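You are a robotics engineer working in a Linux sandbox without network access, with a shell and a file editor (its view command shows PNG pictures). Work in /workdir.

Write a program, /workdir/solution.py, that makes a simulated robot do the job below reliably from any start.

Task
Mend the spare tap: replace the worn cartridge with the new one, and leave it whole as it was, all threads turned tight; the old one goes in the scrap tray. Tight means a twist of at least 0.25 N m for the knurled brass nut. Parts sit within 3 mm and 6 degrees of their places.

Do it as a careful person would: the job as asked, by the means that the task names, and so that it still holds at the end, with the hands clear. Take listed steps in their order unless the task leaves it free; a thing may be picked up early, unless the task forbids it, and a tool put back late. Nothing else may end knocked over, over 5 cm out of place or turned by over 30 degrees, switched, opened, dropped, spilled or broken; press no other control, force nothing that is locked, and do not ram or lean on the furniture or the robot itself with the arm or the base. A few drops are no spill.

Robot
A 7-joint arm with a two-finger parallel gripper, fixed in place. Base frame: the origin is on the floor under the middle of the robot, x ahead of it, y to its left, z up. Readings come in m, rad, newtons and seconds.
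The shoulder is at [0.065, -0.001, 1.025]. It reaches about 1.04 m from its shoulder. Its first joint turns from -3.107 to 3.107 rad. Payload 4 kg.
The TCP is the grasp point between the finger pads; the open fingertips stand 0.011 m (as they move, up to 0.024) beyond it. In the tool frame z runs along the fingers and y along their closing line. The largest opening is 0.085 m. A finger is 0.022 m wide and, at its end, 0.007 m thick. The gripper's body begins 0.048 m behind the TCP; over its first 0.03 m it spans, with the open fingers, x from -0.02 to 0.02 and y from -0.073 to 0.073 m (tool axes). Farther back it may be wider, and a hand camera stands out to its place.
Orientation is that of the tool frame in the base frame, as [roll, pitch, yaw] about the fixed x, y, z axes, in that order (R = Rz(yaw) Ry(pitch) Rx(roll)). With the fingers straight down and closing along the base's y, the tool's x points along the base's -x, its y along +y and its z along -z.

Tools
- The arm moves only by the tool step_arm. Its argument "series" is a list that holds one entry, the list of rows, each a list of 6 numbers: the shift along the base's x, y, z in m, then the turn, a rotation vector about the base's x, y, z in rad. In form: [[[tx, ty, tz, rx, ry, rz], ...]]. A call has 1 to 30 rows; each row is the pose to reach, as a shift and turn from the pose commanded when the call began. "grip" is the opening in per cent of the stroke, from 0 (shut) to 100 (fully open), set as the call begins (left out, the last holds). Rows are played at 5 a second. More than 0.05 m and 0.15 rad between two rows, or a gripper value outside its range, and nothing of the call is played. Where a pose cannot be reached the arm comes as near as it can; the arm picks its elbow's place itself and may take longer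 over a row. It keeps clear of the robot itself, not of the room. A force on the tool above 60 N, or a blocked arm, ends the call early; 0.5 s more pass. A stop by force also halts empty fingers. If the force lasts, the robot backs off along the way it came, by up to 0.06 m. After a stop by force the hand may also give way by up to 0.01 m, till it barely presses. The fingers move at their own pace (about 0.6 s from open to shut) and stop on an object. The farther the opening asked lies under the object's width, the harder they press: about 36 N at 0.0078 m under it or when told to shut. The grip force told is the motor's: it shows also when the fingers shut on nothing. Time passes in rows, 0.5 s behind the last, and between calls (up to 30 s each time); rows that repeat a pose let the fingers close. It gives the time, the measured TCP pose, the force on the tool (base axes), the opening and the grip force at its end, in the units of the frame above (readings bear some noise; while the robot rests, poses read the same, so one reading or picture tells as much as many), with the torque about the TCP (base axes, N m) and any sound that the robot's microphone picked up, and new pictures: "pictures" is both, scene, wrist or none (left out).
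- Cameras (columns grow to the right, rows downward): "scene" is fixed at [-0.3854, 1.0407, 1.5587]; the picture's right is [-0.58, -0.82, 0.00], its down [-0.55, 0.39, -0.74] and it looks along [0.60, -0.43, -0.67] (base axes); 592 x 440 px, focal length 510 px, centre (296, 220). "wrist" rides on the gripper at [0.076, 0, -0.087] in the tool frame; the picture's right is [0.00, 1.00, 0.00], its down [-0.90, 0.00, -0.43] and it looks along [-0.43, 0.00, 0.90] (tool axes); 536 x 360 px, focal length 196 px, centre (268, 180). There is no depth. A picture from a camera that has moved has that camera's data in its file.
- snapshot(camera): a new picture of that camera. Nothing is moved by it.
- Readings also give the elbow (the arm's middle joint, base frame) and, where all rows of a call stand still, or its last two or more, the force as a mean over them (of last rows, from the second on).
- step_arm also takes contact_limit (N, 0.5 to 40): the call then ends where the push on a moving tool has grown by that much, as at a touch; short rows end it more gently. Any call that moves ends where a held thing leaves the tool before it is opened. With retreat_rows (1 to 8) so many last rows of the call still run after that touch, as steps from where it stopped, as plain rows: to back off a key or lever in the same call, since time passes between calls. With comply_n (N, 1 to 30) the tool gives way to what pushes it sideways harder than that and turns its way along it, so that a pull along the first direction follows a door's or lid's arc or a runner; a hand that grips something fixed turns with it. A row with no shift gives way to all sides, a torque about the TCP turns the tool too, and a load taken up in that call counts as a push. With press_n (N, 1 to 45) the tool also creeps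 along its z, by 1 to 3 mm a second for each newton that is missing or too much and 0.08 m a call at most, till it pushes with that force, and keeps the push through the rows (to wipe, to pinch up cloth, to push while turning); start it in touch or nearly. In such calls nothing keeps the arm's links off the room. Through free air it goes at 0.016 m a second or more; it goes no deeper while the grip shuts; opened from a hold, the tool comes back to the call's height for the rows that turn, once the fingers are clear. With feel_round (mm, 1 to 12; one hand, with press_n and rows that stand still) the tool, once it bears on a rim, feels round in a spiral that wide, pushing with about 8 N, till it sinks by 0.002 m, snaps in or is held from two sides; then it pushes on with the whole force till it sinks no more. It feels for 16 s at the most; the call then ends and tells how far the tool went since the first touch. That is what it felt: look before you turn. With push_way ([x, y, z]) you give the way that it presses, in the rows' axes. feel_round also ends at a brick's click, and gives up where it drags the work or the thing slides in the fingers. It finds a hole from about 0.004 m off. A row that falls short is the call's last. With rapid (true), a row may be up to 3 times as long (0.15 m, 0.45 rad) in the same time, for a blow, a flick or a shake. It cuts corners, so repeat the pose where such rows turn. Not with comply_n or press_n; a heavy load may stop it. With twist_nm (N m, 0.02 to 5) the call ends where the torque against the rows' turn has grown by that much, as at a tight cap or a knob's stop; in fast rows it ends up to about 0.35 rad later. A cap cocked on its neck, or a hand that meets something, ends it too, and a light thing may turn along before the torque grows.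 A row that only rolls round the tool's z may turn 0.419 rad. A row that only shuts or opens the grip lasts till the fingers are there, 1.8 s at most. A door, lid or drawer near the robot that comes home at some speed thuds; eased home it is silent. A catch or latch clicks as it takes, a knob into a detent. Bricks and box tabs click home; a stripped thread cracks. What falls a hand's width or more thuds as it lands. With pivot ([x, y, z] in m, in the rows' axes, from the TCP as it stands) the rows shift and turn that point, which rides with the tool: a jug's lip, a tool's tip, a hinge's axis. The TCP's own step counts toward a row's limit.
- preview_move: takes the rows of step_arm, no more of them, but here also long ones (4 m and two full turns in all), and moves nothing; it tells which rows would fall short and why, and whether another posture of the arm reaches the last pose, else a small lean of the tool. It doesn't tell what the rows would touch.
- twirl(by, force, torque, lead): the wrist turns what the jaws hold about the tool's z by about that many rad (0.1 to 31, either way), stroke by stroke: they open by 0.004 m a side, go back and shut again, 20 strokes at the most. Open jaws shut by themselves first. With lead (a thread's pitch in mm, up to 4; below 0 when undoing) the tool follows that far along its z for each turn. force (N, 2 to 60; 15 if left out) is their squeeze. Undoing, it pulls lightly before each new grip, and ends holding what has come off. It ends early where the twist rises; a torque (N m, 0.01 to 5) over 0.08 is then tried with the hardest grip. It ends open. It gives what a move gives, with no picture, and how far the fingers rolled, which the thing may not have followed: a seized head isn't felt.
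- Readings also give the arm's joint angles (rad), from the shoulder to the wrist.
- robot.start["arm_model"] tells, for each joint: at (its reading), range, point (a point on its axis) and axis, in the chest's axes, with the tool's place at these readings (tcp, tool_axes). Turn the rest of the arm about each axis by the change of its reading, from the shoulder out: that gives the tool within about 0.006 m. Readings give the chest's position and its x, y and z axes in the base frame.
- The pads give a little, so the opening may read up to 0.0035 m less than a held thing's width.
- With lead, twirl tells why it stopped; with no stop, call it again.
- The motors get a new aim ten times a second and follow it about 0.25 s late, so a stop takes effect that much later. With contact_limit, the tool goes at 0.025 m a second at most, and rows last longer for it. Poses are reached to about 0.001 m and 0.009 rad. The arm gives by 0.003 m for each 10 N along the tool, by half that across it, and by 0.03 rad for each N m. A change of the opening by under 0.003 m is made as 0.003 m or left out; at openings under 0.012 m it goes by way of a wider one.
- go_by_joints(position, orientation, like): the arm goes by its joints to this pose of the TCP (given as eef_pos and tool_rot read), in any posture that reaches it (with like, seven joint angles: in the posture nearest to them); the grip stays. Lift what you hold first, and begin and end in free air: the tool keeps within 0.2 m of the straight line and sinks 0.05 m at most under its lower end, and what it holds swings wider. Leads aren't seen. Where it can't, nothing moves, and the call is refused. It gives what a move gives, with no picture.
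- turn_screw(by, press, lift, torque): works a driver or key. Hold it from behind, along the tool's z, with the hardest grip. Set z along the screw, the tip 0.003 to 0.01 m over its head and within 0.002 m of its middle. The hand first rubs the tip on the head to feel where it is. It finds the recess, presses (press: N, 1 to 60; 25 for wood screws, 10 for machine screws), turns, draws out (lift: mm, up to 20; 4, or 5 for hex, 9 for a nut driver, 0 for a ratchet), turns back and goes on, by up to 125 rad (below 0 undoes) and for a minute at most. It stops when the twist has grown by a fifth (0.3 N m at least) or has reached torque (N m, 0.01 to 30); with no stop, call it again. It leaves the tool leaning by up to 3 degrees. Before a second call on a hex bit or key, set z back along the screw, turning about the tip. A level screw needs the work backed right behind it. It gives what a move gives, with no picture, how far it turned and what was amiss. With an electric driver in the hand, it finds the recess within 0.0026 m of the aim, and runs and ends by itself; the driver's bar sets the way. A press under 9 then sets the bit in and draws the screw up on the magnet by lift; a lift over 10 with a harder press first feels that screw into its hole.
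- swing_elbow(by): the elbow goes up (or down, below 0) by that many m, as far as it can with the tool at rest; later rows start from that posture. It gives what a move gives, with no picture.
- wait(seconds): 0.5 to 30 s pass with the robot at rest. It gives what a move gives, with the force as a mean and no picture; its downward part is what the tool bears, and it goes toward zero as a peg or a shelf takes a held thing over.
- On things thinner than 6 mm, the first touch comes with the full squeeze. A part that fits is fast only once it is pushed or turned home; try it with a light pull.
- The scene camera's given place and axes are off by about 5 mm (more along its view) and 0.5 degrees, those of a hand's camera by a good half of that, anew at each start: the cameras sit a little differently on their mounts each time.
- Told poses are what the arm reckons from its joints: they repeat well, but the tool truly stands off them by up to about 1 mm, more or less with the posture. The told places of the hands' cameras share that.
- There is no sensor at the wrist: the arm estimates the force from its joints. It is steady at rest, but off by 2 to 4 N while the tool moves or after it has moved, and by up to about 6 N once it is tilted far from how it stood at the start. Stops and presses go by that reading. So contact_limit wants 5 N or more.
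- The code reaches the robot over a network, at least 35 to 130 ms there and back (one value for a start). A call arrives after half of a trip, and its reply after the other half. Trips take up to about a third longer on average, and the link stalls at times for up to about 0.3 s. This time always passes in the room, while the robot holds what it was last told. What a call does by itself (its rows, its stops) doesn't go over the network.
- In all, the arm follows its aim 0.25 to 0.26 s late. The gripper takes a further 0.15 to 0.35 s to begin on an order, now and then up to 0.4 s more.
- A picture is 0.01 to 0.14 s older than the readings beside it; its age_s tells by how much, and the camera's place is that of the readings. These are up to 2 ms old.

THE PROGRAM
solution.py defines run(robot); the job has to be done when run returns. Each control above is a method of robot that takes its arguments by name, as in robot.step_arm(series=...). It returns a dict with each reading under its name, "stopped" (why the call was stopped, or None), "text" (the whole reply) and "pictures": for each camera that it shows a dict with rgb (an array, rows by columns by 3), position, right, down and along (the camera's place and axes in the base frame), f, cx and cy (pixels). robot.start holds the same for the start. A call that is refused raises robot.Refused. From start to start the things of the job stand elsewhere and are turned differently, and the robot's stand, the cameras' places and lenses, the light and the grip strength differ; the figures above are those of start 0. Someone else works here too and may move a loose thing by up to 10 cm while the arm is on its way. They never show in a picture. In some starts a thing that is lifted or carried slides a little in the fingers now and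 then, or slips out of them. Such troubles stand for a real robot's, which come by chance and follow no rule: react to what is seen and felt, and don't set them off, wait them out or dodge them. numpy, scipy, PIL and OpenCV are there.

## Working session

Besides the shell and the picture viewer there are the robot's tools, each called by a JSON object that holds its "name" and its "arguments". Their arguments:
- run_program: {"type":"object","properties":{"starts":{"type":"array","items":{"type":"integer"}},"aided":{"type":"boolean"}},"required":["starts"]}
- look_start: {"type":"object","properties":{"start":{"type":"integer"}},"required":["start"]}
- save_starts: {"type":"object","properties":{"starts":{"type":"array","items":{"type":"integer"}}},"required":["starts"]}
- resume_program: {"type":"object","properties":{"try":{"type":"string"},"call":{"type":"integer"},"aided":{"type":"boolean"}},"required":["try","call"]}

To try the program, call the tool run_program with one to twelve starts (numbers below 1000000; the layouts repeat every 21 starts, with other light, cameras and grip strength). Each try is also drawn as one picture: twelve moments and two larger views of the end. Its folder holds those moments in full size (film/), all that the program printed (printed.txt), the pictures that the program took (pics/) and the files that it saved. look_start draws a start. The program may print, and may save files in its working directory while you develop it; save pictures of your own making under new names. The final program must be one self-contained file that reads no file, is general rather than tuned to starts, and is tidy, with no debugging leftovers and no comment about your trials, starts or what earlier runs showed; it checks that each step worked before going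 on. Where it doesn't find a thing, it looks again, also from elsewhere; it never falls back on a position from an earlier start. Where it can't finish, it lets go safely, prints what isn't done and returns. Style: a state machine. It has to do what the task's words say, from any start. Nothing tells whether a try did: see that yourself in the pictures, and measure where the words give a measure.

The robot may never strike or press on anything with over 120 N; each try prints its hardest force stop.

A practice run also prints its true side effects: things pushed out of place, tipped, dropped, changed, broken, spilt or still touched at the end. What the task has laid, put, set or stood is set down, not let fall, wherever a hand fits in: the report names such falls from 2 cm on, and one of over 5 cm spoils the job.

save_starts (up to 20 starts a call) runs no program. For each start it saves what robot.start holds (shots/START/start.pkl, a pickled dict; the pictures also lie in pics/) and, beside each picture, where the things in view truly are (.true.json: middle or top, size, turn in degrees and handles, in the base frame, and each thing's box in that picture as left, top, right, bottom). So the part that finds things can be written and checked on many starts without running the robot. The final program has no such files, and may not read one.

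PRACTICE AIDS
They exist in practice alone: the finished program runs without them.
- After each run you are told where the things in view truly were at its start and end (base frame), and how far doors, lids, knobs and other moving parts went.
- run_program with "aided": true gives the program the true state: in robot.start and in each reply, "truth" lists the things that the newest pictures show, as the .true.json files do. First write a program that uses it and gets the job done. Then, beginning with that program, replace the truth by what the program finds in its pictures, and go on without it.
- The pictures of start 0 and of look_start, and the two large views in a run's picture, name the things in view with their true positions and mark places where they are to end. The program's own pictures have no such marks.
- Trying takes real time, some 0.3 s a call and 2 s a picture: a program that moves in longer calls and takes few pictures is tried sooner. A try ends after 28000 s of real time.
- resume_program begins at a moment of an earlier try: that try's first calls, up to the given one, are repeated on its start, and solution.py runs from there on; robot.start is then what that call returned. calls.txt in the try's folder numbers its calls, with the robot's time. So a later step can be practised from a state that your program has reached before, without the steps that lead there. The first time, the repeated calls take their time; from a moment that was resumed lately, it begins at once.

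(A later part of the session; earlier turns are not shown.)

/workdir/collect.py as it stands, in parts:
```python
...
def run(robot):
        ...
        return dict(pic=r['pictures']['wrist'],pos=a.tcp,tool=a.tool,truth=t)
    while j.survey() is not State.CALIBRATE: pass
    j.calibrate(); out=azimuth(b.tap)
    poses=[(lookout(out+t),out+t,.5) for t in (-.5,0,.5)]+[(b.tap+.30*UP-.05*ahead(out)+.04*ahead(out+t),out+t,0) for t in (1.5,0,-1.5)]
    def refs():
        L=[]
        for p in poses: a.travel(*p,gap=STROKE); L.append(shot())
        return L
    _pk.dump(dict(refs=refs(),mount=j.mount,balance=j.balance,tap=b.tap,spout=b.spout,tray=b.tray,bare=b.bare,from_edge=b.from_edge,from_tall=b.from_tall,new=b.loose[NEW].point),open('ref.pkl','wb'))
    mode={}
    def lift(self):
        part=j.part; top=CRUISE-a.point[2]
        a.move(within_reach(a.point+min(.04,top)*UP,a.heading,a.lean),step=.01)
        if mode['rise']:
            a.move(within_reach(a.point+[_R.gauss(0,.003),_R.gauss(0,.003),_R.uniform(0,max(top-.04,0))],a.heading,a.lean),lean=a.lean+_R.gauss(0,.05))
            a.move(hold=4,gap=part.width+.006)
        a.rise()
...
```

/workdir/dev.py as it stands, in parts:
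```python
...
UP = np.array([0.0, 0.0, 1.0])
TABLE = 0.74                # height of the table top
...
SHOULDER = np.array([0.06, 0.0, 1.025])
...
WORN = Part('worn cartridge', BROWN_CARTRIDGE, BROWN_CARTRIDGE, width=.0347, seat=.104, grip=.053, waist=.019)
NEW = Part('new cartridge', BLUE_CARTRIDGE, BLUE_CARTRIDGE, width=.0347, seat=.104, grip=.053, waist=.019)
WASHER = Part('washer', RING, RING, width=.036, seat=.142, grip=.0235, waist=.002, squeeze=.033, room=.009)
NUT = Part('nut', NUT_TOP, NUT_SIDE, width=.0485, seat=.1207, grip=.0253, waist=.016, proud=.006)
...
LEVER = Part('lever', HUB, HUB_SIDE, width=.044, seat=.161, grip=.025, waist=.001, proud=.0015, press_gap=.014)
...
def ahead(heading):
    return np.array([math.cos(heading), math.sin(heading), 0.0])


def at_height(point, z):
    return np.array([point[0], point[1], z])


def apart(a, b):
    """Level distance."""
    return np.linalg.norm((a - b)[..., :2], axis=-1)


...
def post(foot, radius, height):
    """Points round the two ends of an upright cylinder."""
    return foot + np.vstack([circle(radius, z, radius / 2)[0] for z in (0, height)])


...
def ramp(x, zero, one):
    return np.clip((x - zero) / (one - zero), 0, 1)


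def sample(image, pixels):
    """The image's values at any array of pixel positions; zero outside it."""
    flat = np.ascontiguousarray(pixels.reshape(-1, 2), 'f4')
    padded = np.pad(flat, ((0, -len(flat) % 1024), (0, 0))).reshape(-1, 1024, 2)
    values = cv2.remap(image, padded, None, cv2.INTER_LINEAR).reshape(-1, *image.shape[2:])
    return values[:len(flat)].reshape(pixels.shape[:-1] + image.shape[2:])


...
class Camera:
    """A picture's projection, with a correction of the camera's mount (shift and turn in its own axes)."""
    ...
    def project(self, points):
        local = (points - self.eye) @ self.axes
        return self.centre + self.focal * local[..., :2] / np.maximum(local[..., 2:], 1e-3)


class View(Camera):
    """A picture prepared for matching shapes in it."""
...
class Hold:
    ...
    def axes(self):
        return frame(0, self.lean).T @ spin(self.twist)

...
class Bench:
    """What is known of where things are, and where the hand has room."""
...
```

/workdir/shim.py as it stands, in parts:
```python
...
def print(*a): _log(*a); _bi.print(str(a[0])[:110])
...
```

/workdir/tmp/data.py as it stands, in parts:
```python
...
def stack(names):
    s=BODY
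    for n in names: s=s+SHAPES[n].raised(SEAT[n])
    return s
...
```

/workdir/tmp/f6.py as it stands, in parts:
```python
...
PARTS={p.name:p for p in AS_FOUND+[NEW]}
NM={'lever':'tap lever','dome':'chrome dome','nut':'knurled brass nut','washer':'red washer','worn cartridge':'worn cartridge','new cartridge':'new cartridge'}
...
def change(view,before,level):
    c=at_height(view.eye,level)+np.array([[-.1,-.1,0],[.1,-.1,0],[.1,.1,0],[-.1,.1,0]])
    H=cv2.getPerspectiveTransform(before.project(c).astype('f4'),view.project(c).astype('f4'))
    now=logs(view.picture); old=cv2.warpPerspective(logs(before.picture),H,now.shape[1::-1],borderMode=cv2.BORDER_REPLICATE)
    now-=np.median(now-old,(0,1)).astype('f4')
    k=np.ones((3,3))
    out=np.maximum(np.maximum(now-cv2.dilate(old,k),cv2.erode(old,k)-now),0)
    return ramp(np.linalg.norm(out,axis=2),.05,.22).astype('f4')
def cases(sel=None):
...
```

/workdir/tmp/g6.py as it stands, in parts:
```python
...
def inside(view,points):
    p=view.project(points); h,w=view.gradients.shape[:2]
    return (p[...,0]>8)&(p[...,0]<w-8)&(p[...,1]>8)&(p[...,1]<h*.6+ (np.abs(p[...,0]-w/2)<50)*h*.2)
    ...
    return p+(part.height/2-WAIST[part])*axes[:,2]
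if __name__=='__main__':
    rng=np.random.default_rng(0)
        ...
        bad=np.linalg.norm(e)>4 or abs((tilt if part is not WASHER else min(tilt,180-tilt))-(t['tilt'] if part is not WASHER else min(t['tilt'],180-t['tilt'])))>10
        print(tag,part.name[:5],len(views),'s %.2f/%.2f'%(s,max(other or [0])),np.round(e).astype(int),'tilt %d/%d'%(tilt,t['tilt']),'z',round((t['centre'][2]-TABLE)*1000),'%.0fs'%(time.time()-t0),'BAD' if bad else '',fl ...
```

```bash
cd /workdir; cat > tmp/h6.py <<'E'
from g6 import *
COL={WASHER:'red',NEW:'blue',NUT:'brass'}
def hullmask(v,solids):
    mask=np.zeros(v.gradients.shape[:2],'u1')
    for points in solids:
        points=points[(points-v.eye)@v.axes[:,2]>.02]
        if len(points): cv2.fillConvexPoly(mask,cv2.convexHull(v.project(points).round().astype('i4')),1)
    return mask
def novelty(view,before,mode,part):
    c=at_height(view.eye,TABLE+.02)+np.array([[-.1,-.1,0],[.1,-.1,0],[.1,.1,0],[-.1,.1,0]])
    H=cv2.getPerspectiveTransform(before.project(c).astype('f4'),view.project(c).astype('f4'))
    e,e0=(np.sqrt(v.gradients[...,0]+v.gradients[...,2]) for v in (view,before))
    e0=cv2.dilate(cv2.warpPerspective(e0,H,e.shape[::-1],borderMode=cv2.BORDER_REPLICATE),np.ones((3,3)))
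    if mode&1: n=ramp(e-e0,.015,.07)
    else: n=cv2.dilate(change(view,before,TABLE+.02),np.ones((3,3)))*ramp(e,.04,.1)
    if mode&2 and part in COL: n=n*(.3+.7*cv2.dilate(view.colours[COL[part]].astype('f4'),np.ones((3,3))))
    return n.astype('f4')
def candidates(views,befores,part,cells,solids,n=6,mode=0):
    zs=[.002,.012,.042] if part is WASHER else [.012,.022,.034,.046,.058]
    vox=np.stack([cells+z*UP for z in zs]); votes=[];seen=[]
    for v,b in zip(views,befores):
        free=1-hullmask(v,solids).astype('f4')
        s=.012*v.focal/(v.eye[2]-TABLE); px=v.project(vox)
        w=sample(cv2.GaussianBlur(free,(0,0),s),px)
        votes.append(sample(cv2.GaussianBlur(novelty(v,b,mode,part)*free,(0,0),s),px)/(w+.05)); seen.append(inside(v,vox)*w)
    votes,seen=np.array(votes),np.array(seen)
    vote=((np.sqrt(votes)*seen).sum(0)/(seen.sum(0)+.7))**2
    out=[]
    for _ in range(n):
        i=np.unravel_index(vote.argmax(),vote.shape); out.append((vote[i],vox[i])); vote=vote*(apart(vox,vox[i])>.04)
    return out
if __name__=='__main__':
    b=Bench(); modes=[int(x) for x in sys.argv[1]]
    for tag,R,D in cases(sys.argv[2:]):
        part=PARTS[D['part']]; t=D['true']; c=np.array(t['centre'])
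        if c[2]>TABLE+.1: continue
        if part is LEVER: c=c+.032*ahead(math.radians(t['yaw']))
        mk=lambda L:[View(p['pic'],R['mount'],R['balance']) for p in L]
        cells=b.cells[(R['from_edge']>0)&(apart(b.cells,SHOULDER)<1.1)]
        solids=[post(D['tap']+.11*UP,.03,.085)]
        for k,p in D['loose'].items():
            if k==part.name: continue
            q=D['T'].get(NM[k]); P=PARTS[k]
            if P is LEVER and q:
                u=ahead(math.radians(q['yaw'])); solids+=[post(p+.032*u,.025,.035),np.vstack([post(p+x*u,.01,.035) for x in (.03,-.05)])]
            elif q and q['tilt']==90 and P in (WORN,NEW): solids.append(post(p,.04,.035))
            else: solids.append(post(p,P.width/2+.004,P.height+.004))
        W,B=mk(D['wide']),mk(R['refs']); print(tag,part.name[:5],end=' ')
        for mode in modes:
            C=candidates(W,B,part,cells,solids,mode=mode)
            d=[np.abs(p-c)[:2].max() for _,p in C]; k=int(np.argmin(d))
            print('|',k,'%3d %3d'%(d[k]*1000,(C[k][1]-c)[2]*1000),'%.2f/%.2f'%(C[k][0],C[k==0][0]),end=' ')
        print(flush=True)
E
export OMP_NUM_THREADS=1; (python3 tmp/h6.py 02 > tmp/a.txt &  python3 tmp/h6.py 13 > tmp/b.txt; wait); paste tmp/a.txt <(cut -d'|' -f2- tmp/b.txt)
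```

```text
100:1 lever | 1  10   0 0.31/0.31 | 1  10   0 0.31/0.31 	 0  10  22 0.27/0.24 | 0  10  22 0.27/0.24 
100:2 dome | 0  13   1 0.56/0.48 | 0  13   1 0.56/0.48 	 0  13   1 0.51/0.39 | 0  13   1 0.51/0.39 
100:3 nut | 0   2  -3 0.50/0.36 | 0   2  -3 0.45/0.30 	 0   5  -3 0.43/0.28 | 0   5  -3 0.40/0.24 
100:4 washe | 0  17  10 0.41/0.32 | 0   5   0 0.24/0.11 	 0  12   0 0.25/0.19 | 0   7  10 0.17/0.06 
100:6 worn  | 0  17   4 0.58/0.51 | 0  17   4 0.58/0.51 	 0  17  -6 0.44/0.40 | 0  17  -6 0.44/0.40 
100:7 new c | 0   9   4 0.54/0.39 | 0   4   4 0.45/0.12 	 0  14   4 0.42/0.21 | 0   9  -6 0.33/0.07 
101:1 lever | 1   9   0 0.37/0.46 | 1   9   0 0.37/0.46 	 2   9   0 0.27/0.34 | 2   9   0 0.27/0.34 
101:3 dome | 0  15  13 0.59/0.55 | 0  15  13 0.59/0.55 	 0  15   1 0.49/0.41 | 0  15   1 0.49/0.41 
101:4 nut | 0  11  -3 0.59/0.50 | 0  11  -3 0.55/0.43 	 0  11  -3 0.48/0.41 | 0  11  -3 0.45/0.36 
101:5 washe | 0  15   0 0.43/0.37 | 1   4  10 0.21/0.22 	 0   4  10 0.26/0.25 | 0   4  10 0.16/0.08 
101:6 worn  | 0   5  -6 0.59/0.43 | 0   5  -6 0.59/0.43 	 0   5  -6 0.51/0.30 | 0   5  -6 0.51/0.30 
101:7 new c | 1  19 -24 0.49/0.56 | 0   1   0 0.41/0.21 	 1  19   0 0.41/0.46 | 0   9   0 0.29/0.16 
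102:1 lever | 0  21   0 0.44/0.40 | 0  21   0 0.44/0.40 	 1  14   0 0.35/0.35 | 1  14   0 0.35/0.35 
103:1 lever | 0  14   0 0.46/0.42 | 0  14   0 0.46/0.42 	 0   1   0 0.36/0.26 | 0   1   0 0.36/0.26 
103:2 dome | 0   5   1 0.65/0.55 | 0   5   1 0.65/0.55 	 0   5   1 0.54/0.45 | 0   5   1 0.54/0.45 
103:3 nut | 0   0  -3 0.57/0.38 | 0   5  -3 0.48/0.25 	 0   5  -3 0.48/0.25 | 0   5  -3 0.41/0.18 
103:5 washe | 1   5  -5 0.35/0.38 | 0   5  -5 0.24/0.13 	 0   5  -5 0.29/0.25 | 0  10  -5 0.21/0.08 
104:1 lever | 3   9  46 0.38/0.53 | 3   9  46 0.38/0.53 	 1   1   0 0.27/0.29 | 1   1   0 0.27/0.29 
105:1 lever | 2  15   0 0.41/0.55 | 2  15   0 0.41/0.55 	 2  15   0 0.35/0.47 | 2  15   0 0.35/0.47 
105:2 dome | 0 268 -16 0.33/0.28 | 0 268 -16 0.33/0.28 	 0 273 -16 0.18/0.17 | 0 273 -16 0.18/0.17 
105:3 nut | 0   1   7 0.54/0.41 | 0   1   7 0.51/0.35 	 0  13  -3 0.46/0.40 | 0   8  -3 0.43/0.35 
105:4 washe | 0   2   0 0.39/0.33 | 0   2   0 0.27/0.10 	 0   2   0 0.31/0.20 | 0   2   0 0.23/0.06 
105:5 worn  | 0   3 -14 0.57/0.33 | 0   3 -14 0.57/0.33 	 0   5  -2 0.49/0.18 | 0   5  -2 0.49/0.18 
106:1 lever | 0  17   0 0.43/0.42 | 0  17   0 0.43/0.42 	 0  17   0 0.36/0.35 | 0  17   0 0.36/0.35 
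106:2 dome | 0   6   1 0.60/0.48 | 0   6   1 0.60/0.48 	 0   1   1 0.49/0.35 | 0   1   1 0.49/0.35 
106:3 nut | 0   7   3 0.56/0.31 | 0  12   3 0.44/0.21 	 0   9  -9 0.39/0.19 | 0   9  -9 0.31/0.10 
106:4 washe | 0   4   0 0.37/0.33 | 0   4   0 0.21/0.10 	 0   4   0 0.28/0.21 | 0   4   0 0.16/0.07 
106:5 worn  | 0   9 -14 0.55/0.37 | 0   9 -14 0.55/0.37 	 0  14 -14 0.46/0.24 | 0  14 -14 0.46/0.24 
106:6 new c | 2 219 -29 0.29/0.38 | 2 219 -29 0.09/0.11 	 5 154 -19 0.08/0.27 | 5 154 -19 0.02/0.08 
107:2 lever | 2  12  22 0.34/0.40 | 2  12  22 0.34/0.40 	 0   2   0 0.33/0.27 | 0   2   0 0.33/0.27 
107:5 dome | 0  16   1 0.54/0.50 | 0  16   1 0.54/0.50 	 0  11   1 0.49/0.31 | 0  11   1 0.49/0.31 
107:7 nut | 0  10  -3 0.59/0.52 | 0  10  -3 0.51/0.42 	 0  10  -3 0.52/0.42 | 0   5   7 0.46/0.33 
107:8 washe | 0  13  10 0.49/0.48 | 0   8  10 0.28/0.14 	 0  11   0 0.26/0.24 | 0  11   0 0.19/0.10 
108:3 dome | 0  16  13 0.51/0.44 | 0  16  13 0.51/0.44 	 0  16  13 0.44/0.38 | 0  16  13 0.44/0.38 
108:5 nut | 0   9  -3 0.50/0.37 | 0   9  -3 0.41/0.21 	 0   4  -3 0.44/0.27 | 0   4  -3 0.37/0.13 
108:6 washe | 0   3   0 0.50/0.33 | 0   4   0 0.35/0.22 	 0   6   0 0.31/0.19 | 0   6   0 0.22/0.08 
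109:1 lever | 0   4  -5 0.55/0.37 | 0   4  -5 0.55/0.37 	 0   7   5 0.45/0.24 | 0   7   5 0.45/0.24 
110:1 lever | 0  14  -4 0.49/0.42 | 0  14  -4 0.49/0.42 	 0   5  -4 0.42/0.30 | 0   5  -4 0.42/0.30 
110:2 dome | 0  19  13 0.57/0.49 | 0  19  13 0.57/0.49 	 0  14  13 0.52/0.39 | 0  14  13 0.52/0.39 
110:3 nut | 0   3  -3 0.48/0.38 | 0   5  -3 0.35/0.17 	 0   4  -3 0.41/0.23 | 0   5  -3 0.31/0.13 
110:5 washe | 0   2   0 0.45/0.40 | 0   7   0 0.28/0.12 	 0   2   0 0.35/0.25 | 0   7   0 0.23/0.08 
110:6 worn  | 0  12   5 0.57/0.50 | 0  12   5 0.57/0.50 	 1  17  -5 0.38/0.40 | 1  17  -5 0.38/0.40 
110:7 new c | 1  13  -6 0.55/0.58 | 0   6   4 0.47/0.17 	 0  11   4 0.50/0.48 | 0   6  16 0.41/0.19 
111:1 lever | 2  14   0 0.32/0.38 | 2  14   0 0.32/0.38 	 0  17   0 0.34/0.27 | 0  17   0 0.34/0.27 
111:2 dome | 0  13   1 0.57/0.51 | 0  13   1 0.57/0.51 	 0  13   1 0.50/0.44 | 0  13   1 0.50/0.44 
111:3 nut | 0   8  -3 0.56/0.49 | 0   8  -3 0.48/0.26 	 0   2  -3 0.46/0.23 | 0   7  -3 0.38/0.19 
111:5 washe | 1   6  10 0.45/0.49 | 0   6  10 0.28/0.15 	 0   9  10 0.36/0.24 | 0   6  10 0.24/0.07 
111:6 worn  | 0   6  -6 0.58/0.48 | 0   6  -6 0.58/0.48 	 0   6  -6 0.51/0.37 | 0   6  -6 0.51/0.37 
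111:7 new c | 0   3 -10 0.62/0.46 | 0   8   0 0.51/0.29 	 0  13 -10 0.46/0.33 | 0  13 -10 0.40/0.24 
```

```bash
cd /workdir; cat > tmp/v6.py <<'E'
from g6 import *
rows=[]
for tag,R,D in cases(sys.argv[1:]):
    r=[]
    for p in D['near']+D['wide'][3:]:
        v=Camera(p['pic'],R['mount']); x,y=v.project(np.array(D['true']['centre'])).astype(int)
        im=cv2.copyMakeBorder(p['pic']['rgb'][:,:,::-1],200,200,200,200,0)[y+200-50:y+200+50,x+200-50:x+200+50]
        r.append(cv2.resize(im,(300,300),interpolation=cv2.INTER_CUBIC))
    rows.append(np.hstack(r))
cv2.imwrite('tmp/o.png',np.vstack(rows))
E
python3 tmp/v6.py 109:1 110:1 107:2 103:6 104:2
```

```text
(no output)
```

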